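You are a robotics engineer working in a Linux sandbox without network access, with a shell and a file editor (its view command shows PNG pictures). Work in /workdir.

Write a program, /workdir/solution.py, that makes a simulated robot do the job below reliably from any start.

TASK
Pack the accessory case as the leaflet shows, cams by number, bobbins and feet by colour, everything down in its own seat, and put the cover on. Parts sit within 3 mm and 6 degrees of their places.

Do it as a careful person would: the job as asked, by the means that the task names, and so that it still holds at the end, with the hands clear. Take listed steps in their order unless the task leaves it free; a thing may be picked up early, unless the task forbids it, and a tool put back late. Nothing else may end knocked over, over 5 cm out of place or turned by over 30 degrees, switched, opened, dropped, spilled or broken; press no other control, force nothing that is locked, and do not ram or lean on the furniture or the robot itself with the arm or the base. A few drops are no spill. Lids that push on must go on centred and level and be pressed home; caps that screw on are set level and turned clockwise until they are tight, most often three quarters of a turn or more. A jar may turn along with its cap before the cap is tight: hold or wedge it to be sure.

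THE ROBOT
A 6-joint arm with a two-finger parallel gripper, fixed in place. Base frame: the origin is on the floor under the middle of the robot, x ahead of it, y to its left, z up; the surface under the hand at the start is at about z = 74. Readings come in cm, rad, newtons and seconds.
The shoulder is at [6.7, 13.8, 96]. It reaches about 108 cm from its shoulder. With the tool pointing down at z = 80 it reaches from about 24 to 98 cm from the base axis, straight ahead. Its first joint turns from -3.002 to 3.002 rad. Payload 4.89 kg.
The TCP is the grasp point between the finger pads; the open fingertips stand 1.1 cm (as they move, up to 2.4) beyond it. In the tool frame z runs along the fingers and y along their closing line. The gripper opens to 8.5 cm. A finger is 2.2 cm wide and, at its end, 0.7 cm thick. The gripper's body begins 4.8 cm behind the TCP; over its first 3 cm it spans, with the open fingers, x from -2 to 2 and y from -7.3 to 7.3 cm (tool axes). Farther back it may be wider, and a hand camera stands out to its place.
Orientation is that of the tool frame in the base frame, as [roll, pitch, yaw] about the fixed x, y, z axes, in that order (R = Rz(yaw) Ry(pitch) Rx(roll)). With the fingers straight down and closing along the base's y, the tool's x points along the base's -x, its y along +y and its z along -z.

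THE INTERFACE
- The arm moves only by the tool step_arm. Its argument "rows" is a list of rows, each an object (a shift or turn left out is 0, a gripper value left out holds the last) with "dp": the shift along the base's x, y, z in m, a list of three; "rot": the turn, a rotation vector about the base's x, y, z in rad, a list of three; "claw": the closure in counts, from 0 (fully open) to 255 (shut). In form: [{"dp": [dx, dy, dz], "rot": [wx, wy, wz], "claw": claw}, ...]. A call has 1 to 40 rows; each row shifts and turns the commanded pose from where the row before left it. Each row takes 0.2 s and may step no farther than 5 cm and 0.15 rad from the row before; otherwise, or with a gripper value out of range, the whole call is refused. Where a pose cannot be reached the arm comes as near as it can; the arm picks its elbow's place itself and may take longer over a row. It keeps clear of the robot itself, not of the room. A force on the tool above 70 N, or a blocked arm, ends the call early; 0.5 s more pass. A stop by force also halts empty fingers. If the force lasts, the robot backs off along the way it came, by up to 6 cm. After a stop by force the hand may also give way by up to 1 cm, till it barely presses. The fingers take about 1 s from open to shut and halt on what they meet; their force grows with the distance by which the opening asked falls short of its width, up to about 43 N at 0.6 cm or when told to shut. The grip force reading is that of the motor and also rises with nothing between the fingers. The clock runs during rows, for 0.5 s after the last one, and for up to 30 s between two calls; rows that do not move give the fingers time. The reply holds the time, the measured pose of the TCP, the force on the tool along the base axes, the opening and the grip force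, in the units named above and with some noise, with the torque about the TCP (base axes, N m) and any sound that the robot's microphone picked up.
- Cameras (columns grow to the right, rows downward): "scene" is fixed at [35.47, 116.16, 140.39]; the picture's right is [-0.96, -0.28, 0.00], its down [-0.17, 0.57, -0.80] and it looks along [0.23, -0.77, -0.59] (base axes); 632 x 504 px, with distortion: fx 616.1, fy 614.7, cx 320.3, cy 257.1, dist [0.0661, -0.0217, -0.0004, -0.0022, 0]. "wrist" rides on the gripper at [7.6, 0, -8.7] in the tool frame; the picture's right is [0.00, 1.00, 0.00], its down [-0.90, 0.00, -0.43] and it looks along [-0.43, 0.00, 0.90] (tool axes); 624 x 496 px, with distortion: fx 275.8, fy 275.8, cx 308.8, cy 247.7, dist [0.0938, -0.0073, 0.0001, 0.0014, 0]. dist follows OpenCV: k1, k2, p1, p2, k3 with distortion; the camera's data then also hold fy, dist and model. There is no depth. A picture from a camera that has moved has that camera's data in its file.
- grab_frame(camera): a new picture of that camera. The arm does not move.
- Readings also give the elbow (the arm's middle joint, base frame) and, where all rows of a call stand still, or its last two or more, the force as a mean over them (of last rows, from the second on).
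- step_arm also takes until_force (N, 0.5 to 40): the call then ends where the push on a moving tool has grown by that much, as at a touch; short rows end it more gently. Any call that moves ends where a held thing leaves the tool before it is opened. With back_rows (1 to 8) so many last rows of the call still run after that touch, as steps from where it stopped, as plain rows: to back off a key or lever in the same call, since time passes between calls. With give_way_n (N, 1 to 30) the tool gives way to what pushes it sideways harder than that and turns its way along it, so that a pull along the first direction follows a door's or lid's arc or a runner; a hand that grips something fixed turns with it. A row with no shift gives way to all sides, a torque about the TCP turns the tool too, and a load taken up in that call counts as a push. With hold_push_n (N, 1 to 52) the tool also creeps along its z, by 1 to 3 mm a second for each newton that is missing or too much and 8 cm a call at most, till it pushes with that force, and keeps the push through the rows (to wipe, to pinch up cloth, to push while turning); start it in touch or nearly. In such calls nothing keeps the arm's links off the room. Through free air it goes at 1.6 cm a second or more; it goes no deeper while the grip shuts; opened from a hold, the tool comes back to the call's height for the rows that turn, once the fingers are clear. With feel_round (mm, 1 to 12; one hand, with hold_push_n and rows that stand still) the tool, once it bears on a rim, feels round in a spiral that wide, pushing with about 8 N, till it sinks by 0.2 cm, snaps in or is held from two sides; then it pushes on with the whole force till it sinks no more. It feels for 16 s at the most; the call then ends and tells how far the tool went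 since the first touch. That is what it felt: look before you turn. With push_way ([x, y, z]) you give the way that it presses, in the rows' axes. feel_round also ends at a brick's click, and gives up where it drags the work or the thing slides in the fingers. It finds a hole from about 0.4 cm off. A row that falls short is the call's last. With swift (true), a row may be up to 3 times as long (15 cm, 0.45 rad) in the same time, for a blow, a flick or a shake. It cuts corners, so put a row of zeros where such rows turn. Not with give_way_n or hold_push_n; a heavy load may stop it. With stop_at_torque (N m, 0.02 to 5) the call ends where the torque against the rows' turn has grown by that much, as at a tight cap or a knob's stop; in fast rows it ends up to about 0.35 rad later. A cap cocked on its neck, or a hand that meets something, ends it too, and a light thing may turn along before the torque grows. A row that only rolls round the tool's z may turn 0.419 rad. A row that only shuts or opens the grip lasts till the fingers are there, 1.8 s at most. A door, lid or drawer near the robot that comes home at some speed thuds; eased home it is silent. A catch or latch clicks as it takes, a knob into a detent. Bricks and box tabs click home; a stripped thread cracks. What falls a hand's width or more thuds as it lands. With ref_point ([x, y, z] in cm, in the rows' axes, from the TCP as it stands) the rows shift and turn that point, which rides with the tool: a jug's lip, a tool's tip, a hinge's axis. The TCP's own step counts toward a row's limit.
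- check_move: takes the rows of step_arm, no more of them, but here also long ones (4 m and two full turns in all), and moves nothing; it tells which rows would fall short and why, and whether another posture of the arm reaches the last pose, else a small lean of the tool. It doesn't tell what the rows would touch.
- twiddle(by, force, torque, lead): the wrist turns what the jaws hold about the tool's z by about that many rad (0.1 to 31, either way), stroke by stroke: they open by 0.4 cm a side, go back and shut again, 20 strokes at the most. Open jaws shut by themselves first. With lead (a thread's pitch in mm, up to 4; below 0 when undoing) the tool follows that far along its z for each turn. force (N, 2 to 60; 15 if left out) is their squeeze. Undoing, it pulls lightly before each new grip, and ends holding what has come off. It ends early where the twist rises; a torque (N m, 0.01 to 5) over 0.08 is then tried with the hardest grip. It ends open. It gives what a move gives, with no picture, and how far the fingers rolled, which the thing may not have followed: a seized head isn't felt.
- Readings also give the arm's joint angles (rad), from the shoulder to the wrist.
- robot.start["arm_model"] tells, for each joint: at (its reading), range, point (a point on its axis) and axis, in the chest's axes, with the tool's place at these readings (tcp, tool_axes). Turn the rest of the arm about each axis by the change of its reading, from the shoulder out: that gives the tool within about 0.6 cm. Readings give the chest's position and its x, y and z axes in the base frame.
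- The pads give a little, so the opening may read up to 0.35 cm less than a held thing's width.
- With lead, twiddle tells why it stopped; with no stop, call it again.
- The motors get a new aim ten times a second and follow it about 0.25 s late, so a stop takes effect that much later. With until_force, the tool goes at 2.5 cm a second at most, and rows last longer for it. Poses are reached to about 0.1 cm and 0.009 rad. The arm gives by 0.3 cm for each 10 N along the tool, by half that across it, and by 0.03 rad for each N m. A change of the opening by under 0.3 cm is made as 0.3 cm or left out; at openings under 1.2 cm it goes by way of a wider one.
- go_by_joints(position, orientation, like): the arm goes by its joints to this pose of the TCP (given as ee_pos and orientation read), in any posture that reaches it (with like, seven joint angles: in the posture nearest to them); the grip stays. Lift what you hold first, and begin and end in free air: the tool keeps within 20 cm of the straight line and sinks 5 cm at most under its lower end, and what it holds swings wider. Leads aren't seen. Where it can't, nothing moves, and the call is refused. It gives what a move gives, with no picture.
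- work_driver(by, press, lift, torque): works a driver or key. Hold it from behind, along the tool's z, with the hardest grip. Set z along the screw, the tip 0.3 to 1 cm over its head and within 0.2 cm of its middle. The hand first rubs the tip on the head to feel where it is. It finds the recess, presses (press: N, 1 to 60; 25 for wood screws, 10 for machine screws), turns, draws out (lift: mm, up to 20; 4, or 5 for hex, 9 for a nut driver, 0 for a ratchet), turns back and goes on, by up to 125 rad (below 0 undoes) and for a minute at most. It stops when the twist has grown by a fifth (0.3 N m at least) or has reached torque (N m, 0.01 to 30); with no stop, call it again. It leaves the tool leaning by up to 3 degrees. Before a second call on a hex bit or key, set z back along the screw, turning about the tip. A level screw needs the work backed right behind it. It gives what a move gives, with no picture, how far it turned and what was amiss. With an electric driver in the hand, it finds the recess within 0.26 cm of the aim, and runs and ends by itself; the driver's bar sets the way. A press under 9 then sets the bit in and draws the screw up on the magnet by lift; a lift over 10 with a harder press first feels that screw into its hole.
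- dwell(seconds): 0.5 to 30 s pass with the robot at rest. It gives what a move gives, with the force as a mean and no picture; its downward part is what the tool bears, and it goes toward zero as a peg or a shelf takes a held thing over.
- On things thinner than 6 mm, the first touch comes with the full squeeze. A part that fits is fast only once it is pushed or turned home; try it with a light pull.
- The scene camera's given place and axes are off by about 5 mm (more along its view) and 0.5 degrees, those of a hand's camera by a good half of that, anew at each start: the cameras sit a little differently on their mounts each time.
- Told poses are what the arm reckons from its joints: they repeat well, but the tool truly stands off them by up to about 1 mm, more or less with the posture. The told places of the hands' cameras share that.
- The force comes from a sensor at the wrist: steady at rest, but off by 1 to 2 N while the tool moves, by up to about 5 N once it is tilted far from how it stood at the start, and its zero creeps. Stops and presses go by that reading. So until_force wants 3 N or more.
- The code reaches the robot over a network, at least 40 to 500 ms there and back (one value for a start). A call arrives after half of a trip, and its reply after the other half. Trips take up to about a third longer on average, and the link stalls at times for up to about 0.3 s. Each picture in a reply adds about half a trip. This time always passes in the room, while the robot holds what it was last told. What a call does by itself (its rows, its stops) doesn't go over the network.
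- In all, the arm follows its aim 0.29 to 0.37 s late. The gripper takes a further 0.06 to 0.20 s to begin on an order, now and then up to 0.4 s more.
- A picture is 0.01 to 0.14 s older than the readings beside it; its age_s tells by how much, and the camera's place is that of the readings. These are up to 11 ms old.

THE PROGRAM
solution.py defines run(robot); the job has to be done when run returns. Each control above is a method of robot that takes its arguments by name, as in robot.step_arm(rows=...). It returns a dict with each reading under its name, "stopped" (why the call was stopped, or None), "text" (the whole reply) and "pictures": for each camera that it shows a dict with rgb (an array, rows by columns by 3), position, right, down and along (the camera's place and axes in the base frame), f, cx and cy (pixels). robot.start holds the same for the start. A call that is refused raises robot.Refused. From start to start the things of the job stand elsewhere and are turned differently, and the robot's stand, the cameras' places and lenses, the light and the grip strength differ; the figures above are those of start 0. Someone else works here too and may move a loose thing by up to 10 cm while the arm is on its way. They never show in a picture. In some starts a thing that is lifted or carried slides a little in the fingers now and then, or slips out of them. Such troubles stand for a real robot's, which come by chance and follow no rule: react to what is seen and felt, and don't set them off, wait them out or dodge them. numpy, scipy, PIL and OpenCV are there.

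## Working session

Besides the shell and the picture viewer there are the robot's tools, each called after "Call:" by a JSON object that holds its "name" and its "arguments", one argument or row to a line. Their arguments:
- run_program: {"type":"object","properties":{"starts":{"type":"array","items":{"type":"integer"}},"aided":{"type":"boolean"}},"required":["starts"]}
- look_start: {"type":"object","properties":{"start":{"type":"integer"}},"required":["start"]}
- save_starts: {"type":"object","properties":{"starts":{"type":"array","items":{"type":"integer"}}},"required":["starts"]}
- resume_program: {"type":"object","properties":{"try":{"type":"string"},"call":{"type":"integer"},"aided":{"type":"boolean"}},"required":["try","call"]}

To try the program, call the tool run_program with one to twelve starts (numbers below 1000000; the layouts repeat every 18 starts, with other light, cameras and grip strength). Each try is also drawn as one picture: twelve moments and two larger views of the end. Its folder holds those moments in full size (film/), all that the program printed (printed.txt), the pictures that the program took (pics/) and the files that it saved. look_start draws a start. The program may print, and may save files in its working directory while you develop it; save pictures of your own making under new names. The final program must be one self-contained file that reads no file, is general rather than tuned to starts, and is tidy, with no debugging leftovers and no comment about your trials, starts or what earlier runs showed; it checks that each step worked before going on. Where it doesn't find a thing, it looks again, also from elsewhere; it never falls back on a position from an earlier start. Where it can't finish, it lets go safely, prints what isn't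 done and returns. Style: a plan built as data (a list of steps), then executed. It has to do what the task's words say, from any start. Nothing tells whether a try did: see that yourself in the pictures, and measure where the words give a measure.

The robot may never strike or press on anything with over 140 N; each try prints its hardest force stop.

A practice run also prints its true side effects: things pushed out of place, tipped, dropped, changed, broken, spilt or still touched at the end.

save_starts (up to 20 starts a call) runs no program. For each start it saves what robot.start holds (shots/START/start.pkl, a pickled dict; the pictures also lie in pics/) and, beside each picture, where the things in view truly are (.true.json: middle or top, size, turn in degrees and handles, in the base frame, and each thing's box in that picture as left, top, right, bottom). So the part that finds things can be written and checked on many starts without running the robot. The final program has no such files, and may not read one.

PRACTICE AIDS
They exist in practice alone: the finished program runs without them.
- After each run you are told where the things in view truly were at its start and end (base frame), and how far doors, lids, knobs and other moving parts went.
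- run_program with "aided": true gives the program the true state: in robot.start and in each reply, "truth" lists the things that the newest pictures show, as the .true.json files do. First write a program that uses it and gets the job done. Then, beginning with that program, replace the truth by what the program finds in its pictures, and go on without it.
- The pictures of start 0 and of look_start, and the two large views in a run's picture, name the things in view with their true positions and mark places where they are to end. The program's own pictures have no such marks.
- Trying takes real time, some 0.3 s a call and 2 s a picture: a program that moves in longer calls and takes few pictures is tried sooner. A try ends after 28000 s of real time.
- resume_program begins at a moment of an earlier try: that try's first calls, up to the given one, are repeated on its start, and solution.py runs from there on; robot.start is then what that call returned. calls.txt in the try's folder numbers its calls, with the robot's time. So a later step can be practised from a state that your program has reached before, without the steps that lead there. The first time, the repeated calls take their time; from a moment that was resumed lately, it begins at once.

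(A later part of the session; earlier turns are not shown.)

```bash
cd /workdir; for d in runs/015*; do echo == $d; awk '/^# close/,0' $d/trace.txt | cut -c1-200; done
```

```text
== runs/015_start2
# close  t45 [22]
    plan cover onto tray open 2.70 grip [0.   0.   1.38] lean 0/0 skew 0 [22 0.0s]
    track cover 0.81 moved [ 0.06 -0.  ] -0.0 [25 0.0s]
    fingers asked 0.30 gap 1.60 force 31 F [0.  0.8 1.4] [28 0.0s]
    track cover 0.73 moved [-0.01  0.  ] 0.0 [29 0.0s]
cover: the fingers did not get it
    big cover 0.74 n818 moved [-0.15 -0.04 -0.  ] -2.10 [36]
    find_cover [64.28 54.49 80.01] yaw -2.1 tilt 0 [36 0.7s]
    plan cover onto tray open 2.70 grip [0.   0.   1.38] lean 0/0 skew 0 [36 0.0s]
    track cover 0.74 moved [-0.03  0.02] 0.1 [39 0.0s]
    fingers asked 0.30 gap 1.60 force 30 F [ 0.3 -0.1  0.6] [42 0.0s]
    track cover 0.70 moved [0.   0.01] 0.0 [43 0.0s]
cover: the fingers did not get it
    big cover 0.75 n847 moved [-0.16 -0.18 -0.  ] -2.12 [50]
    find_cover [64.27 54.35 80.01] yaw -2.1 tilt 0 [50 0.6s]
    plan cover onto tray open 2.70 grip [0.   0.   1.38] lean 0/0 skew 0 [50 0.0s]
    track cover 0.82 moved [0.01 0.01] 0.0 [53 0.0s]
    fingers asked 0.30 gap 1.60 force 30 F [0.2 0.6 0.5] [56 0.0s]
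    track cover 0.76 moved [-0.   -0.01] 0.0 [57 0.0s]
cover: the fingers did not get it
    big cover 0.75 n818 moved [-0.17  0.16 -0.  ] -2.17 [66]
    find_cover [64.26 54.19 80.01] yaw -2.2 tilt 0 [66 0.6s]
    plan cover onto tray open 2.70 grip [0.   0.   1.38] lean 0/0 skew 0 [66 0.0s]
    track cover 0.73 moved [-0.02  0.04] 0.1 [69 0.0s]
    fingers asked 0.30 gap 1.60 force 30 F [-0.2  0.4  0.4] [72 0.0s]
    track cover 0.70 moved [0.01 0.02] 0.0 [73 0.0s]
cover: the fingers did not get it
    big cover 0.75 n818 moved [-0.17  0.13 -0.  ] -2.13 [80]
    find_cover [64.25 54.16 80.01] yaw -2.1 tilt 0 [80 0.7s]
    plan cover onto tray open 2.70 grip [0.   0.   1.38] lean 15/15 skew 0 [80 0.0s]
    track cover 0.85 moved [0.01 0.02] 0.0 [83 0.0s]
    fingers asked 0.30 gap 1.60 force 31 F [0.5 0.8 0.7] [86 0.0s]
    track cover 0.76 moved [ 0.03 -0.02] 0.0 [87 0.0s]
cover: the fingers did not get it
    big cover 0.75 n818 moved [-0.18  0.07 -0.  ] -2.14 [94]
    find_cover [64.25 54.1  80.01] yaw -2.1 tilt 0 [94 0.6s]
    plan cover onto tray open 2.70 grip [0.   0.   1.38] lean 15/15 skew 0 [94 0.0s]
    track cover 0.72 moved [-0.04  0.04] 0.1 [97 0.0s]
    fingers asked 0.30 gap 1.60 force 31 F [0.3 0.5 0.3] [100 0.0s]
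    track cover 0.71 moved [-0.  0.] -0.0 [101 0.0s]
cover: the fingers did not get it
    big cover 0.75 n818 moved [-0.18  0.07 -0.  ] -2.10 [108]
    find_cover [64.25 54.1  80.01] yaw -2.1 tilt 0 [108 0.6s]
    plan cover onto tray open 2.70 grip [0.   0.   1.38] lean 15/15 skew 0 [108 0.0s]
    track cover 0.66 moved [-0.03  0.03] 0.0 [111 0.0s]
    fingers asked 0.30 gap 1.60 force 31 F [0.6 0.7 0.8] [114 0.0s]
    track cover 0.62 moved [ 0.01 -0.03] -0.0 [115 0.0s]
cover: the fingers did not get it
    big cover 0.75 n818 moved [-0.16  0.01 -0.  ] -2.05 [122]
    find_cover [64.27 54.04 80.01] yaw -2.0 tilt 0 [122 0.6s]
Traceback (most recent call last):
  File "solution.py", line 2014, in spied
    try: job(SPY)
         ~~~^^^^^
  File "solution.py", line 2020, in job
    p = Packer(robot); p.find_case(); p.find_parts(); p.close(); print('seated', p.in_seat(KINDS['cover']))
                                                      ~~~~~~~^^
  File "solution.py", line 1977, in g
    print(show(self, a)); return f(self, *a, **k)
                                 ~^^^^^^^^^^^^^^^
  File "solution.py", line 1942, in close
    raise Trouble("it would not go on")
<run_path>.Trouble: it would not go on

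calls 122 pics 39 cpu 33
== runs/015_start5
# close  t43 [24]
    plan cover onto tray open 2.70 grip [0.   0.   1.38] lean 15/15 skew 0 [24 0.2s]
    track cover 0.73 moved [ 0.   -0.02] 0.0 [27 0.0s]
    fingers asked 0.30 gap 1.59 force 26 F [-1.4  0.3  0.5] [30 0.0s]
    track cover 0.62 moved [0.01 0.  ] 0.0 [31 0.0s]
cover: the fingers did not get it
    big cover 0.80 n862 moved [-0.34  0.48  0.  ] -4.30 [38]
    find_cover [71.51 65.45 80.06] yaw 90.2 tilt 0 [38 0.7s]
    plan cover onto tray open 2.70 grip [0.   0.   1.38] lean 15/15 skew 0 [38 0.1s]
    track cover 0.70 moved [ 0.04 -0.02] 0.0 [41 0.0s]
    fingers asked 0.30 gap 1.59 force 26 F [-1.1  0.4  0.4] [44 0.0s]
    track cover 0.65 moved [-0.01  0.01] 0.0 [45 0.0s]
cover: the fingers did not get it
    big cover 0.80 n862 moved [-0.26  0.48  0.  ] -4.26 [54]
    find_cover [71.6  65.46 80.06] yaw 90.3 tilt 0 [54 0.7s]
    plan cover onto tray open 2.70 grip [0.   0.   1.38] lean 15/15 skew 0 [54 0.3s]
    track cover 0.68 moved [ 0.02 -0.01] 0.1 [57 0.0s]
    fingers asked 0.30 gap 1.59 force 26 F [-1.1  0.4  0.9] [60 0.0s]
    track cover 0.56 moved [-0.05 -0.01] 0.0 [61 0.0s]
cover: the fingers did not get it
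    big cover 0.80 n862 moved [-0.2   0.49  0.  ] -4.26 [70]
    find_cover [71.65 65.46 80.06] yaw 90.3 tilt 0 [70 0.7s]
    plan cover onto tray open 2.70 grip [0.   0.   1.38] lean 15/15 skew 0 [70 0.3s]
    track cover 0.69 moved [0.04 0.04] 0.1 [73 0.0s]
    fingers asked 0.30 gap 1.59 force 26 F [-0.6  0.9  1.9] [76 0.0s]
    track cover 0.66 moved [0.06 0.01] -0.0 [77 0.0s]
cover: the fingers did not get it
    big cover 0.79 n862 moved [-0.12  0.48  0.  ] -4.26 [86]
    find_cover [71.74 65.45 80.06] yaw 90.3 tilt 0 [86 0.6s]
    plan cover onto tray open 2.70 grip [0.   0.   1.38] lean 15/15 skew 0 [86 0.4s]
    track cover 0.65 moved [ 0.03 -0.01] 0.1 [89 0.0s]
    fingers asked 0.30 gap 1.59 force 26 F [-1.1  0.   0.9] [92 0.0s]
    track cover 0.64 moved [-0.01  0.01] 0.0 [93 0.0s]
cover: the fingers did not get it
    big cover 0.79 n862 moved [-0.09  0.5   0.  ] -4.22 [102]
    find_cover [71.77 65.47 80.06] yaw 90.3 tilt 0 [102 0.6s]
    plan cover onto tray open 2.70 grip [0.   0.   1.38] lean 15/15 skew 0 [102 0.4s]
    track cover 0.73 moved [0.03 0.02] 0.1 [105 0.0s]
    fingers asked 0.30 gap 1.59 force 26 F [-0.5 -0.1  1.1] [108 0.0s]
    track cover 0.68 moved [ 0.05 -0.02] -0.0 [109 0.0s]
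cover: the fingers did not get it
    big cover 0.80 n862 moved [-0.56  0.5   0.  ] -4.19 [116]
    find_cover [71.79 65.47 80.06] yaw 90.3 tilt 0 [116 0.7s]
    plan cover onto tray open 2.70 grip [0.   0.   1.38] lean 15/15 skew 0 [116 0.4s]
    track cover 0.71 moved [ 0.02 -0.01] 0.1 [119 0.0s]
    fingers asked 0.30 gap 1.59 force 26 F [-1.1  0.4  0.8] [122 0.0s]
    track cover 0.61 moved [-0.04 -0.03] -0.0 [123 0.0s]
cover: the fingers did not get it
    big cover 0.80 n862 moved [-0.51  0.5   0.  ] -4.10 [132]
    find_cover [71.84 65.48 80.06] yaw 90.4 tilt 0 [132 0.6s]
Traceback (most recent call last):
  File "solution.py", line 2014, in spied
    try: job(SPY)
         ~~~^^^^^
  File "solution.py", line 2020, in job
    p = Packer(robot); p.find_case(); p.find_parts(); p.close(); print('seated', p.in_seat(KINDS['cover']))
                                                      ~~~~~~~^^
  File "solution.py", line 1977, in g
    print(show(self, a)); return f(self, *a, **k)
                                 ~^^^^^^^^^^^^^^^
  File "solution.py", line 1942, in close
    raise Trouble("it would not go on")
<run_path>.Trouble: it would not go on

calls 132 pics 39 cpu 36
== runs/015_start9
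# close  t43 [23]
    plan cover onto tray open 2.70 grip [0.   0.   1.38] lean 0/0 skew 0 [23 0.0s]
    track cover 0.68 moved [-0.01  0.01] 0.1 [26 0.0s]
    fingers asked 0.30 gap 1.60 force 24 F [2.  0.6 1.6] [29 0.0s]
    track cover 0.57 moved [-0.05 -0.02] 0.0 [30 0.0s]
cover: the fingers did not get it
    big cover 0.83 n833 moved [-0.49 -0.   -0.  ] -1.70 [37]
    find_cover [76.4  55.53 80.03] yaw 90.0 tilt 0 [37 0.7s]
    plan cover onto tray open 2.70 grip [0.   0.   1.38] lean 0/0 skew 0 [37 0.0s]
    track cover 0.66 moved [-0.01 -0.04] -0.1 [40 0.0s]
    fingers asked 0.30 gap 1.60 force 23 F [1.5 0.  1.1] [43 0.0s]
    track cover 0.56 moved [ 0.05 -0.  ] -0.0 [44 0.0s]
cover: the fingers did not get it
    big cover 0.84 n838 moved [-0.62 -0.03 -0.  ] -1.70 [51]
    find_cover [76.27 55.5  80.03] yaw 90.0 tilt 0 [51 0.7s]
    plan cover onto tray open 2.70 grip [0.   0.   1.38] lean 0/0 skew 0 [51 0.0s]
    track cover 0.64 moved [-0.   -0.02] -0.0 [54 0.0s]
    fingers asked 0.30 gap 1.60 force 24 F [0.9 0.5 1.9] [57 0.0s]
    track cover 0.58 moved [ 0.05 -0.02] -0.0 [58 0.0s]
cover: the fingers did not get it
    big cover 0.82 n842 moved [-0.69 -0.04 -0.  ] -4.58 [67]
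    find_cover [76.2  55.49 80.03] yaw 90.0 tilt 0 [67 0.7s]
    plan cover onto tray open 2.70 grip [0.   0.   1.38] lean 0/0 skew 0 [67 0.0s]
    track cover 0.68 moved [0.02 0.01] -0.0 [70 0.0s]
    fingers asked 0.30 gap 1.60 force 24 F [0.7 0.3 1.5] [73 0.0s]
    track cover 0.59 moved [-0.07 -0.  ] 0.0 [74 0.0s]
cover: the fingers did not get it
    big cover 0.83 n836 moved [-0.69 -0.05 -0.  ] -4.58 [81]
    find_cover [76.2  55.48 80.03] yaw 90.0 tilt 0 [81 0.6s]
    plan cover onto tray open 2.70 grip [0.   0.   1.38] lean 15/15 skew 0 [81 0.0s]
    track cover 0.65 moved [0.03 0.01] 0.0 [84 0.0s]
    fingers asked 0.30 gap 1.60 force 23 F [1.1 0.3 2. ] [87 0.0s]
    track cover 0.61 moved [ 0.09 -0.01] 0.0 [88 0.0s]
cover: the fingers did not get it
    big cover 0.84 n841 moved [-0.31 -0.05 -0.  ] -1.75 [95]
    find_cover [76.08 55.48 80.03] yaw 89.9 tilt 0 [95 0.7s]
    plan cover onto tray open 2.70 grip [0.   0.   1.38] lean 15/15 skew 0 [95 0.0s]
    track cover 0.73 moved [0.   0.05] 0.0 [100 0.0s]
    fingers asked 0.30 gap 1.60 force 24 F [0.6 0.6 1.5] [103 0.0s]
    track cover 0.67 moved [-0.06 -0.01] 0.0 [104 0.0s]
cover: the fingers did not get it
    big cover 0.80 n832 moved [-0.32 -0.05 -0.  ] -1.71 [111]
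    find_cover [76.07 55.48 80.03] yaw 90.0 tilt 0 [111 0.7s]
    plan cover onto tray open 2.70 grip [0.   0.   1.38] lean 0/0 skew 0 [111 0.3s]
    track cover 0.65 moved [ 0.01 -0.02] -0.1 [114 0.0s]
    fingers asked 0.30 gap 1.60 force 24 F [0.2 0.6 1.6] [117 0.0s]
    track cover 0.58 moved [0.05 0.02] -0.0 [118 0.0s]
cover: the fingers did not get it
    big cover 0.83 n843 moved [-0.3  -0.05 -0.  ] -1.75 [127]
    find_cover [76.08 55.48 80.03] yaw 89.9 tilt 0 [127 0.6s]
Traceback (most recent call last):
  File "solution.py", line 2014, in spied
    try: job(SPY)
         ~~~^^^^^
  File "solution.py", line 2020, in job
    p = Packer(robot); p.find_case(); p.find_parts(); p.close(); print('seated', p.in_seat(KINDS['cover']))
                                                      ~~~~~~~^^
  File "solution.py", line 1977, in g
    print(show(self, a)); return f(self, *a, **k)
                                 ~^^^^^^^^^^^^^^^
  File "solution.py", line 1942, in close
    raise Trouble("it would not go on")
<run_path>.Trouble: it would not go on

calls 127 pics 39 cpu 36
```

```bash
cd /workdir && cat mk && cat src/p1_geom.py src/p2_models.py
```

```text
#!/bin/bash
cd /workdir && cat src/p*.py "$@" > solution.py && python -c "import solution" && (python -m pyflakes solution.py 2>/dev/null | head)
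"""Pack the sewing accessory case as its leaflet shows and put the cover on.

Lengths are in cm and angles in rad; a pose is a 4x4 matrix. Every thing is a small solid model
that is fitted to the edges in the hand camera's pictures. PLAN lists the steps, Packer does them.
"""
import contextlib
import itertools
from collections import Counter, defaultdict
from dataclasses import dataclass, field
from functools import cached_property, lru_cache

import cv2
import numpy as np
from scipy import ndimage
from scipy.spatial import ConvexHull
from scipy.spatial.transform import Rotation

# ------------------------------------------------------------------------------------- geometry

X, Y, Z = np.eye(3)
FIXED = 1e-6


def pose(p=(0, 0, 0), R=None):
    T = np.eye(4)
    T[:3, 3] = p
    if R is not None:
        T[:3, :3] = R
    return T


def turn(rotvec):
    return cv2.Rodrigues(np.asarray(rotvec, float))[0]


def rotvec(R):
    return Rotation.from_matrix(R[:3, :3]).as_rotvec()


def twist(x):
    return pose(x[:3], turn(x[3:6]))


def inv(T):
    return pose(-T[:3, :3].T @ T[:3, 3], T[:3, :3].T)


def carry(T, points):
    return np.asarray(points, float) @ T[:3, :3].T + T[:3, 3]


def shifted(T, by):
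    return pose(by) @ T


def wrap(angle):
    return (angle + np.pi) % (2 * np.pi) - np.pi


def norm(v):
    return np.linalg.norm(v, axis=-1)


def unit(v):
    return v / (norm(v)[..., None] + 1e-12)


def angle_between(a, b):
    return float(np.arccos(np.clip(unit(a) @ unit(b), -1, 1)))


def swing(a, b):
    """The rotation vector of the least turn that brings direction a to direction b."""
    return unit(np.cross(a, b)) * angle_between(a, b)


def between(a, b, share):
    spin = rotvec(b[:3, :3] @ a[:3, :3].T)
    return pose(a[:3, 3] + share * (b[:3, 3] - a[:3, 3]), turn(share * spin) @ a[:3, :3])


def line(a, b, stride):
    """The poses on the straight way from a to b, in steps that one row can make."""
    n = int(np.ceil(max(norm(b[:3, 3] - a[:3, 3]) / stride, norm(rotvec(inv(a) @ b)) / 0.145) - 1e-6))
    return [between(a, b, k / n) for k in range(1, n)] + [b]


def heading(T):
    return float(np.arctan2(T[1, 0], T[0, 0]))


def circle(x, y, z, r, n, start=0.0, end=2 * np.pi):
    a = start + (end - start) * (np.arange(n) + 0.5) / n
    return np.c_[x + r * np.cos(a), y + r * np.sin(a), np.full(n, z)]


def corners(xs, ys, zs):
    return np.array(list(itertools.product(xs, ys, zs)), float)


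class Convex:
    """A convex solid, given by points that span it."""

    def __init__(self, points, paint=None):
        hull = ConvexHull(points)
        self.paint, self.area = paint, hull.area
        self.points = hull.points[hull.vertices]
        self.triangles = hull.points[hull.simplices]
        planes = np.unique(hull.equations.round(6), axis=0)
        self.normals, self.offsets = planes[:, :3], planes[:, 3]
        self.middle = self.points.mean(0)
        self.radius = norm(self.points - self.middle).max()

    def distance(self, points):
        """A lower bound of the signed distance."""
        return (points @ self.normals.T + self.offsets).max(-1)

    def hides(self, points, eye, grow):
        ray = eye - points
        along = np.clip(((self.middle - points) * ray).sum(1) / (ray * ray).sum(1), 0, 1)
        hidden = norm(points + along[:, None] * ray - self.middle) < self.radius + abs(grow)
        depth = points[hidden] @ self.normals.T + self.offsets - grow
        rate = ray[hidden] @ self.normals.T
        t = -depth / np.where(abs(rate) < 1e-9, 1e-9, rate)
        enter = np.where(rate <= -1e-9, t, 0).max(1, initial=0)
        leave = np.where(rate > -1e-9, t, 1).min(1, initial=1)
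        hidden[hidden] = enter < leave
        return hidden

    def skin(self, step):
        """Points all over the surface, about a step apart."""
        points = []
        for tri in self.triangles:
            a, b, c = np.roll(tri, -int(norm(tri - np.roll(tri, 1, 0)).argmin()), 0)
            for s in np.linspace(0, 1, int(norm(c - a) / step) + 2):
                end = a + s * (c - a)
                points.append(np.linspace(b, end, int(norm(end - b) / step) + 2))
        points = np.vstack(points)
        keep = np.unique((points / step).round(), axis=0, return_index=True)[1]
        return np.vstack([self.points, points[keep]])


class Shape:
    """A thing's solids, and the edges of it that can show in a picture."""

    def __init__(self, paint=None, step=0.15):
        self.paint, self.step = paint, step
        self.solids, self.cones = [], []
        self.points, self.tangents = np.zeros((0, 3)), np.zeros((0, 3))

    def add_edges(self, points, tangents):
        self.points = np.vstack([self.points, points])
        self.tangents = np.vstack([self.tangents, tangents])

    def samples(self, a, b):
        a, b = np.asarray(a, float), np.asarray(b, float)
        n = max(1, int(norm(b - a) / self.step + 0.137))
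        return a + np.outer((np.arange(n) + 0.5) / n, b - a), np.tile(unit(b - a), (n, 1))

    def line(self, a, b):
        self.add_edges(*self.samples(a, b))

    def outline(self, xy, z):
        for a, b in zip(xy, xy[1:] + xy[:1]):
            self.line((*a, z), (*b, z))

    def ring(self, x, y, z, r, start=0.0, end=2 * np.pi):
        points = circle(x, y, z, r, max(3, int(r * (end - start) / self.step + 0.137)), start, end)
        self.add_edges(points, unit(np.cross(Z, points - (x, y, z))))

    def rounded(self, a, b, r, z):
        """The outline of a rectangle with half sides a and b and round corners."""
        for k, (sx, sy) in enumerate([(1, 1), (-1, 1), (-1, -1), (1, -1)]):
            self.ring(sx * (a - r), sy * (b - r), z, r, k * np.pi / 2, (k + 1) * np.pi / 2)
        for s in (1, -1):
            self.line((r - a, s * b, z), (a - r, s * b, z))
            self.line((s * a, r - b, z), (s * a, b - r, z))

    def solid(self, points, paint=None):
        self.solids.append(Convex(points, paint or self.paint))

    def block(self, xs, ys, zs, paint=None):
        self.solid(corners(xs, ys, zs), paint)

    def box(self, xs, ys, zs, paint=None):
        self.block(xs, ys, zs, paint)
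        for a, b in itertools.combinations(corners(xs, ys, zs), 2):
            if np.count_nonzero(a != b) == 1:
                self.line(a, b)

    def slab(self, a, b, r, zs, paint=None):
        self.solid(np.vstack([circle(*at, r, 12) for at in corners((r - a, a - r), (r - b, b - r), zs)]), paint)

    def cone(self, z0, r0, z1, r1, x=0.0, y=0.0, paint=None, sides=True):
        self.solid(np.vstack([circle(x, y, z0, r0, 16), circle(x, y, z1, r1, 16)]), paint)
        if sides:
            self.cones.append((x, y, z0, r0, z1, r1))

    def edges(self, eye):
        """The points and tangents of the edges that the shape itself does not hide from the eye."""
        found = [(self.points, self.tangents)]
        for x, y, z0, r0, z1, r1 in self.cones:
            dx, dy, dz = eye - (x, y, z0)
            cosine = (r0 - (r0 - r1) / (z1 - z0) * dz) / (np.hypot(dx, dy) + 1e-9)
            if abs(cosine) < 1:
                for a in np.arctan2(dy, dx) + np.arccos(cosine) * np.array([1, -1]):
                    out = np.array([np.cos(a), np.sin(a), 0])
                    found.append(self.samples((x, y, z0) + r0 * out, (x, y, z1) + r1 * out))
        points, tangents = (np.vstack(a) for a in zip(*found))
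        seen = ~self.hides(points, eye, -0.012)
        return points[seen], tangents[seen]

    def hides(self, points, eye, grow):
        hidden = np.zeros(len(points), bool)
        for solid in self.solids:
            hidden |= solid.hides(points, eye, grow)
        return hidden

    def distance(self, points):
        return np.min([solid.distance(points) for solid in self.solids], 0)

    @cached_property
    def vertices(self):
        return np.vstack([solid.points for solid in self.solids])

    @cached_property
    def middle(self):
        return (self.vertices.min(0) + self.vertices.max(0)) / 2

    @cached_property
    def radius(self):
        return float(norm(self.vertices - self.middle).max())

    @cached_property
    def paints(self):
        """Each paint's rough share of the surface."""
        areas = Counter()
        for solid in self.solids:
            areas[solid.paint] += solid.area
        return {paint: area / sum(areas.values()) for paint, area in areas.items()}

    @cached_property
    def skin(self):
        return np.vstack([solid.skin(min(0.8, max(0.25, solid.radius / 8))) for solid in self.solids])


# --------------------------------------------------------------------------------------- the hand

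OPEN_GAP = 8.53
PAD_HALF = 1.1
DOWN = np.diag([-1.0, 1.0, -1.0])
CAMERA = pose((7.63, 0, -8.75), np.array([[0, 1, 0], [-0.9026, 0, -0.4305], [-0.4305, 0, 0.9026]]).T)


def tip_reach(gap):
    """How far the fingertips stand beyond the TCP at this opening."""
    return float(np.sqrt(5.7 ** 2 - ((gap - 1.27) / 2) ** 2)) - 3.32


@lru_cache(maxsize=None)
def _hand(gap, whole):
    hand, inner, tip = Shape(), gap / 2, tip_reach(gap)

    def link(half, outline):
        for side in (1, -1):
            hand.solid([(x, side * y, z) for x in (-half, half) for y, z in outline])

    link(PAD_HALF, [(inner, tip), (inner + 0.75, tip), (inner + 1.45, tip - 3.75), (inner, tip - 3.75)])
    link(1.95, [(inner + 0.1, tip - 3.75), (inner + 1.5, tip - 3.75), (inner + 1.5, tip - 4.9), (2.0, -8.0),
                (0.6, -7.3), (inner + 0.1, tip - 4.6)])
    link(1.35, [(inner + 0.4, tip - 3.5), (inner + 1.5, tip - 3.5), (inner + 3.2, tip - 4.7),
                (6.3 + 0.12 * gap, -6.2 - 0.25 * gap), (3.5, -9.0)])
    hand.block((-2.0, 2.0), (-4.0, 4.0), (-8.5, -6.0))
    hand.cone(-15.0, 4.0, -7.5, 4.0)
    if whole:
        hand.cone(-24.0, 4.6, -15.0, 4.6)
        hand.solid(np.vstack([carry(CAMERA, corners((-2.3, 2.3), (-2.3, 2.3), (-3.8, 0.0))),
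                              corners((3.0,), (-1.5, 1.5), (-14.0, -11.0))]))
    return hand


def hand_shape(gap, whole=True):
    """The gripper in the tool frame; whole, with the wrist and the camera."""
    return _hand(round(float(np.clip(gap, 0, OPEN_GAP)) * 20) / 20, whole)



# ------------------------------------------------------------------------------------- the things

PAINTS = {
    "mat": (84, 115, 88), "wood": (180, 141, 98), "plate": (185, 172, 145), "case": (70, 96, 110),
    "white": (212, 210, 198), "red": (172, 48, 42), "blue": (50, 76, 130), "green": (42, 108, 58),
    "yellow": (205, 165, 38), "black": (30, 29, 28), "pink": (205, 100, 135), "teal": (25, 132, 126),
    "orange": (208, 112, 28), "grey": (112, 112, 111), "brass": (126, 99, 48), "brown": (85, 52, 26),
    "oil": (190, 172, 98), "purple": (88, 52, 118), "tan": (130, 108, 72),
}


@dataclass
class Grip:
    """The pads press about the point; an axis of None closes any way across the thing's own z.

    depth: how far the fingertips should pass the point. squeeze: what is asked below the width.
    """
    point: tuple
    axis: np.ndarray
    width: float
    depth: float
    squeeze: float = 1.0


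@dataclass(eq=False)
class Kind:
    """A thing to be packed.

    seat: its pose in the tray's frame. entry: how far above the seat it may first touch.
    downs: the directions in its own frame that can point down at rest, the better ones first.
    flip: an axis about which half a turn leaves it the same. spins: any turn about its own z does.
    stand: the height of the stand on which it may wait. numeral: where its number is printed.
    window: whether a foot's sole has a window. rocks: the tilt from which it rights itself.
    """
    name: str
    shape: Shape
    seat: np.ndarray
    entry: float
    grips: list
    downs: list
    flip: np.ndarray = None
    spins: bool = False
    stand: float = 0.0
    numeral: tuple = None
    window: bool = None
    rocks: float = 0.0

    @property
    def round(self):
        return self.grips[0].axis is None

    def twins(self, T):
        """The poses that cannot be told from T."""
        return [T] + ([] if self.flip is None else [T @ pose(self.shape.middle, turn(self.flip * np.pi)) @ pose(-self.shape.middle)])

    def difference(self, T, other):
        """How far apart two poses are, and by what angle; a round thing's spin does not count."""
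        angle = min(angle_between(twin[:3, 2], other[:3, 2]) if self.round else norm(rotvec(inv(twin) @ other))
                    for twin in self.twins(T))
        return norm(carry(T, self.shape.middle) - carry(other, self.shape.middle)), angle

    def rests(self, downs):
        """Its poses on the plane z = 0 with these directions down and its middle over the origin."""
        for down in downs:
            R = turn(swing(np.array(down, float), -Z))
            yield pose(-R @ self.shape.middle * (1, 1, 0) - Z * (self.shape.vertices @ R[2]).min(), R)


def cam(paint, lobes):
    shape = Shape(paint, 0.13)
    shape.cone(0, 1.5, 0.8, 1.5, sides=False)
    tooth = [(1.71, -0.13), (1.71, 0.13), (1.545, 0.335), (1.545, 0.665)]
    rim = [(r, (k + share) * 2 * np.pi / lobes) for k in range(lobes) for r, share in tooth]
    shape.solid([(1.65 * np.cos(a), 1.65 * np.sin(a), z) for r, a in rim if r > 1.6 for z in (0.1, 0.7)])
    for face, z in ((0, 0.095), (0.8, 0.705)):
        shape.ring(0, 0, face, 0.435)
        shape.outline([(r * np.cos(a), r * np.sin(a)) for r, a in rim], z)
    return shape


def spool(radius, core, height, hole, paint, flanges):
    shape = Shape(paint)
    shape.cone(0.15, core, height - 0.15, core)
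    for z in (0, height - 0.15):
        shape.cone(z, radius, z + 0.15, radius, paint=flanges, sides=False)
        shape.ring(0, 0, z + 0.075, radius + 0.01)
    for z in (0, height):
        shape.ring(0, 0, z, hole)
    return shape


def foot(paint, openings, roller):
    shape = Shape(paint)
    shape.block((-0.8, 0.8), (-1.54, 0.44), (0, 0.25))
    shape.block((-0.455, 0.455), (0.44, 1.54), (0, 0.25))
    shape.box((-0.45, 0.45), (0.6, 1.4), (0.25, 2.4))
    half = [(0.8, -1.54), (0.8, 0.44), (0.455, 0.44), (0.455, 1.54)]
    for z in (0, 0.25):
        shape.outline(half + [(-x, y) for x, y in half[::-1]], z)
        for x, y0, y1 in openings:
            shape.outline([(-x, y0), (x, y0), (x, y1), (-x, y1)], z)
    for y in (0.87, 1.13):
        shape.line((-0.45, y, 2.4), (0.45, y, 2.4))
    if roller:
        shape.solid([(x, y - 0.75, z + 0.3) for x in (-0.5, 0.5) for y, z, _ in circle(0, 0, 0, 0.3, 8)], "black")
    return shape


def brush():
    shape = Shape("red")
    shape.box((-3.0, 1.25), (-0.5, 0.5), (0.03, 1.37))
    shape.box((1.25, 1.79), (-0.8, 0.8), (0, 1.4), "grey")
    shape.box((1.79, 3.0), (-0.78, 0.78), (0.02, 1.38), "black")
    return shape


def turned(*pieces):
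    """A round thing made of pieces (z0, r0, z1, r1, paint)."""
    shape = Shape()
    for z0, r0, z1, r1, paint in pieces:
        shape.cone(z0, r0, z1, r1, paint=paint)
    for z, r in sorted({end for piece in pieces for end in (piece[0:2], piece[2:4])}):
        shape.ring(0, 0, z, r)
    return shape


def cover():
    shape = Shape("case", 0.4)
    shape.slab(11, 7, 1.05, (0, 6.6))
    shape.rounded(11, 7, 1.05, 0)
    for grow in (0, 0.2):
        shape.rounded(9.65 + grow, 5.63 + grow, 0.66 + grow, 6.6)
    shape.box((-4.7, 4.7), (-0.65, 0.65), (8.3, 9.6), "black")
    for x in (-3.9, 3.9):
        shape.cone(6.6, 0.4, 8.3, 0.4, x, 0, "black", sides=False)
    return shape


CAMS = [("white", 9), ("red", 6), ("blue", 12), ("green", 8), ("yellow", 18)]
BOBBINS = ["black", "pink", "teal", "orange"]
FEET = [("grey", [(0.45, -1.0, -0.55), (0.12, -1.54, -1.0)], False), ("brass", [(0.55, -1.2, -0.3)], True),
        ("white", [(0.15, -1.54, -0.5)], False)]
UPRIGHT, LYING = (0, 0, -1), (0, 1, 0)
FOOT_DOWNS = [UPRIGHT, (0, 2.15, 0.14), (2.15, 0, 0.35), (-2.15, 0, 0.35), (0, -2.15, 2.14)]

KINDS = {kind.name: kind for kind in [
    *[Kind(f"cam {k + 1}", cam(paint, lobes), pose((4.1 * k - 8.2, 4.2, 0)), 1.2,
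           [Grip((0, 0, 0.5), None, 3.3, 0.25)], [UPRIGHT, LYING], stand=0.6, numeral=(0, -0.95, 0.8))
      for k, (paint, lobes) in enumerate(CAMS)],
    *[Kind(f"{paint} bobbin", spool(1.05, 0.9, 1.1, 0.3, paint, paint), pose((3.1 * k - 8.6, -0.1, 0)), 1.3,
           [Grip((0, 0, 0.7), None, 2.1, 0.45)], [UPRIGHT, LYING], X, True, 0.5) for k, paint in enumerate(BOBBINS)],
    *[Kind(f"{paint} foot", foot(paint, openings, roller), pose((3.3 * k - 8.6, -4.25, 0)), 0.45,
           [Grip((0, 1.0, 1.8), X, 0.9, 0.8), Grip((0, 1.0, 1.8), Y, 0.8, 0.3)], FOOT_DOWNS, window=paint != "white", rocks=0.26)
      for k, (paint, openings, roller) in enumerate(FEET)],
    Kind("brush", brush(), pose((6.6, -4.4, 0)), 0.45,
         [Grip((-0.15, 0, 1.0), Y, 1.0, 0.35), Grip((0, 0, 0.7), X, 6.0, 0.45)],
         [UPRIGHT, (-0.07, 1, 0), (-0.07, -1, 0)], X, rocks=0.45),
    Kind("reel", spool(1.5, 1.425, 4.2, 0.43, "brown", "white"), pose((4.4, -0.1, 0)), 3.4,
         [Grip((0, 0, 3.0), None, 3.0, 0.8)], [UPRIGHT, LYING], X, True),
    Kind("needle tube", turned((0, 0.7, 3.6, 0.7, "tan"), (3.6, 0.74, 4.66, 0.74, "purple"),
                               (4.66, 0.74, 5.0, 0.49, "purple")), pose((1.3, -4.2, 0)), 1.2,
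         [Grip((0, 0, 3.7), None, 1.48, 0.8, 0.5), Grip((0, 0, 1.8), None, 1.4, 0.5, 0.5)], [UPRIGHT, LYING], spins=True),
    Kind("oiler", turned((0, 1.2, 3.0, 1.2, "oil"), (3.0, 1.2, 3.6, 0.5, "oil"), (3.6, 0.54, 4.2, 0.54, "red"),
                         (4.2, 0.25, 5.2, 0.12, "red")), pose((8.5, -0.1, 0)), 1.2,
         [Grip((0, 0, 2.3), None, 2.4, 0.7, 0.45), Grip((0, 0, 1.3), None, 2.4, 0.7, 0.45)], [UPRIGHT, LYING], spins=True),
    Kind("cover", cover(), pose((0, 0, -0.8)), 0.8, [Grip((0, 0, 8.95), Y, 1.3, 1.0)], [UPRIGHT], Z),
]}
PARTS = [name for name in KINDS if name != "cover"]
SEARCH_ORDER = ["reel", "oiler", "needle tube", "brush", *PARTS[:9], "brass foot", "white foot", "grey foot"]


def tray():
    """The case's base. Its frame lies on the plate's top; x runs to the right and y to the back."""
    shape = Shape("plate", 0.3)
    shape.slab(11, 7, 1.0, (-1.6, -0.8), "case")
    shape.slab(10.63, 6.63, 0.73, (-0.8, 0))
    shape.rounded(10.63, 6.63, 0.73, 0)
    for z in (-1.6, -0.8):
        shape.rounded(11, 7, 1.0, z)

    def post(name, radius, height, tip, top):
        x, y = KINDS[name].seat[:2, 3]
        shape.cone(0, radius, height, radius, x, y)
        shape.cone(height, radius, top, tip, x, y, sides=False)
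        shape.ring(x, y, 0, radius)
        shape.ring(x, y, top, tip)

    def cup(name, outer, inner):
        x, y = KINDS[name].seat[:2, 3]
        shape.cone(0, outer, 1.2, outer, x, y)
        for z, r in ((0, outer), (1.2, outer), (1.2, inner)):
            shape.ring(x, y, z, r)

    for k in range(len(CAMS)):
        post(f"cam {k + 1}", 0.4, 0.9, 0.26, 1.2)
    for paint in BOBBINS:
        post(f"{paint} bobbin", 0.25, 1.1, 0.15, 1.3)
        x, y = KINDS[f"{paint} bobbin"].seat[:2, 3]
        shape.cone(0, 1.3, 0.01, 1.3, x, y, paint, sides=False)
        shape.ring(x, y, 0, 1.3)
    post("reel", 0.33, 3.1, 0.2, 3.4)
    cup("oiler", 1.57, 1.39)
    cup("needle tube", 1.07, 0.89)
    for paint, _, _ in FEET:
        x = KINDS[f"{paint} foot"].seat[0, 3]
        shape.box((x - 1.14, x + 1.14), (-6.13, -2.36), (0, 0.45))
        shape.block((x - 0.85, x + 0.85), (-5.85, -2.65), (0, 0.451), paint)
        half = [(0.9, -5.9), (0.9, -3.7), (0.555, -3.7), (0.555, -2.6)]
        shape.outline([(x + a, b) for a, b in half] + [(x - a, b) for a, b in half[::-1]], 0.45)
    for wall, z in ((0, 0.45), (0.2, 0.45), (0.2, 0)):
        half = [(3.5 - wall, 0.62), (7.68 - wall, 0.62), (7.68 - wall, 0.92), (9.7 + wall, 0.92)]
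        shape.outline([(a, b + wall - 4.4) for a, b in half] + [(a, -b - wall - 4.4) for a, b in half[::-1]], z)
    shape.block((3.3, 7.48), (-5.22, -3.58), (0, 0.45))
    shape.block((7.48, 9.9), (-5.52, -3.28), (0, 0.45))
    return shape


def board():
    """The green work board. Its frame lies on its top; x runs to the back."""
    shape = Shape("mat", 1.0)
    shape.box((-15.45, 15.45), (-39.95, 39.95), (-BOARD_HEIGHT, 0))
    shape.outline([(15.15, 39.65), (-15.15, 39.65), (-15.15, -39.65), (15.15, -39.65)], 0)
    return shape


def basket():
    shape = Shape()
    shape.slab(11.1, 12.8, 2.2, (0, 6.2))
    shape.solid(np.vstack([corners((-9, 9), (-10, 10), (6,)), corners((-5, 5), (-6, 6), (11,))]))
    return shape


def leaflet():
    shape = Shape()
    shape.solid([(x, y, z) for x, z in ((0, 0), (15.5, 27), (19, 0)) for y in (-22, 22)])
    return shape


TABLE, BOARD_HEIGHT, TRAY_HEIGHT = 74.0, 1.2, 1.6
TRAY, BOARD, STAND = tray(), board(), turned((-0.5, 0.9, 0, 0.9, "wood"), (0, 0.35, 0.7, 0.35, "wood"))
FURNITURE = {"leaflet": (leaflet(), (15.7, 1)), "left basket": (basket(), (-4.3, 53.3)),
             "right basket": (basket(), (-4.3, -53.3))}
```

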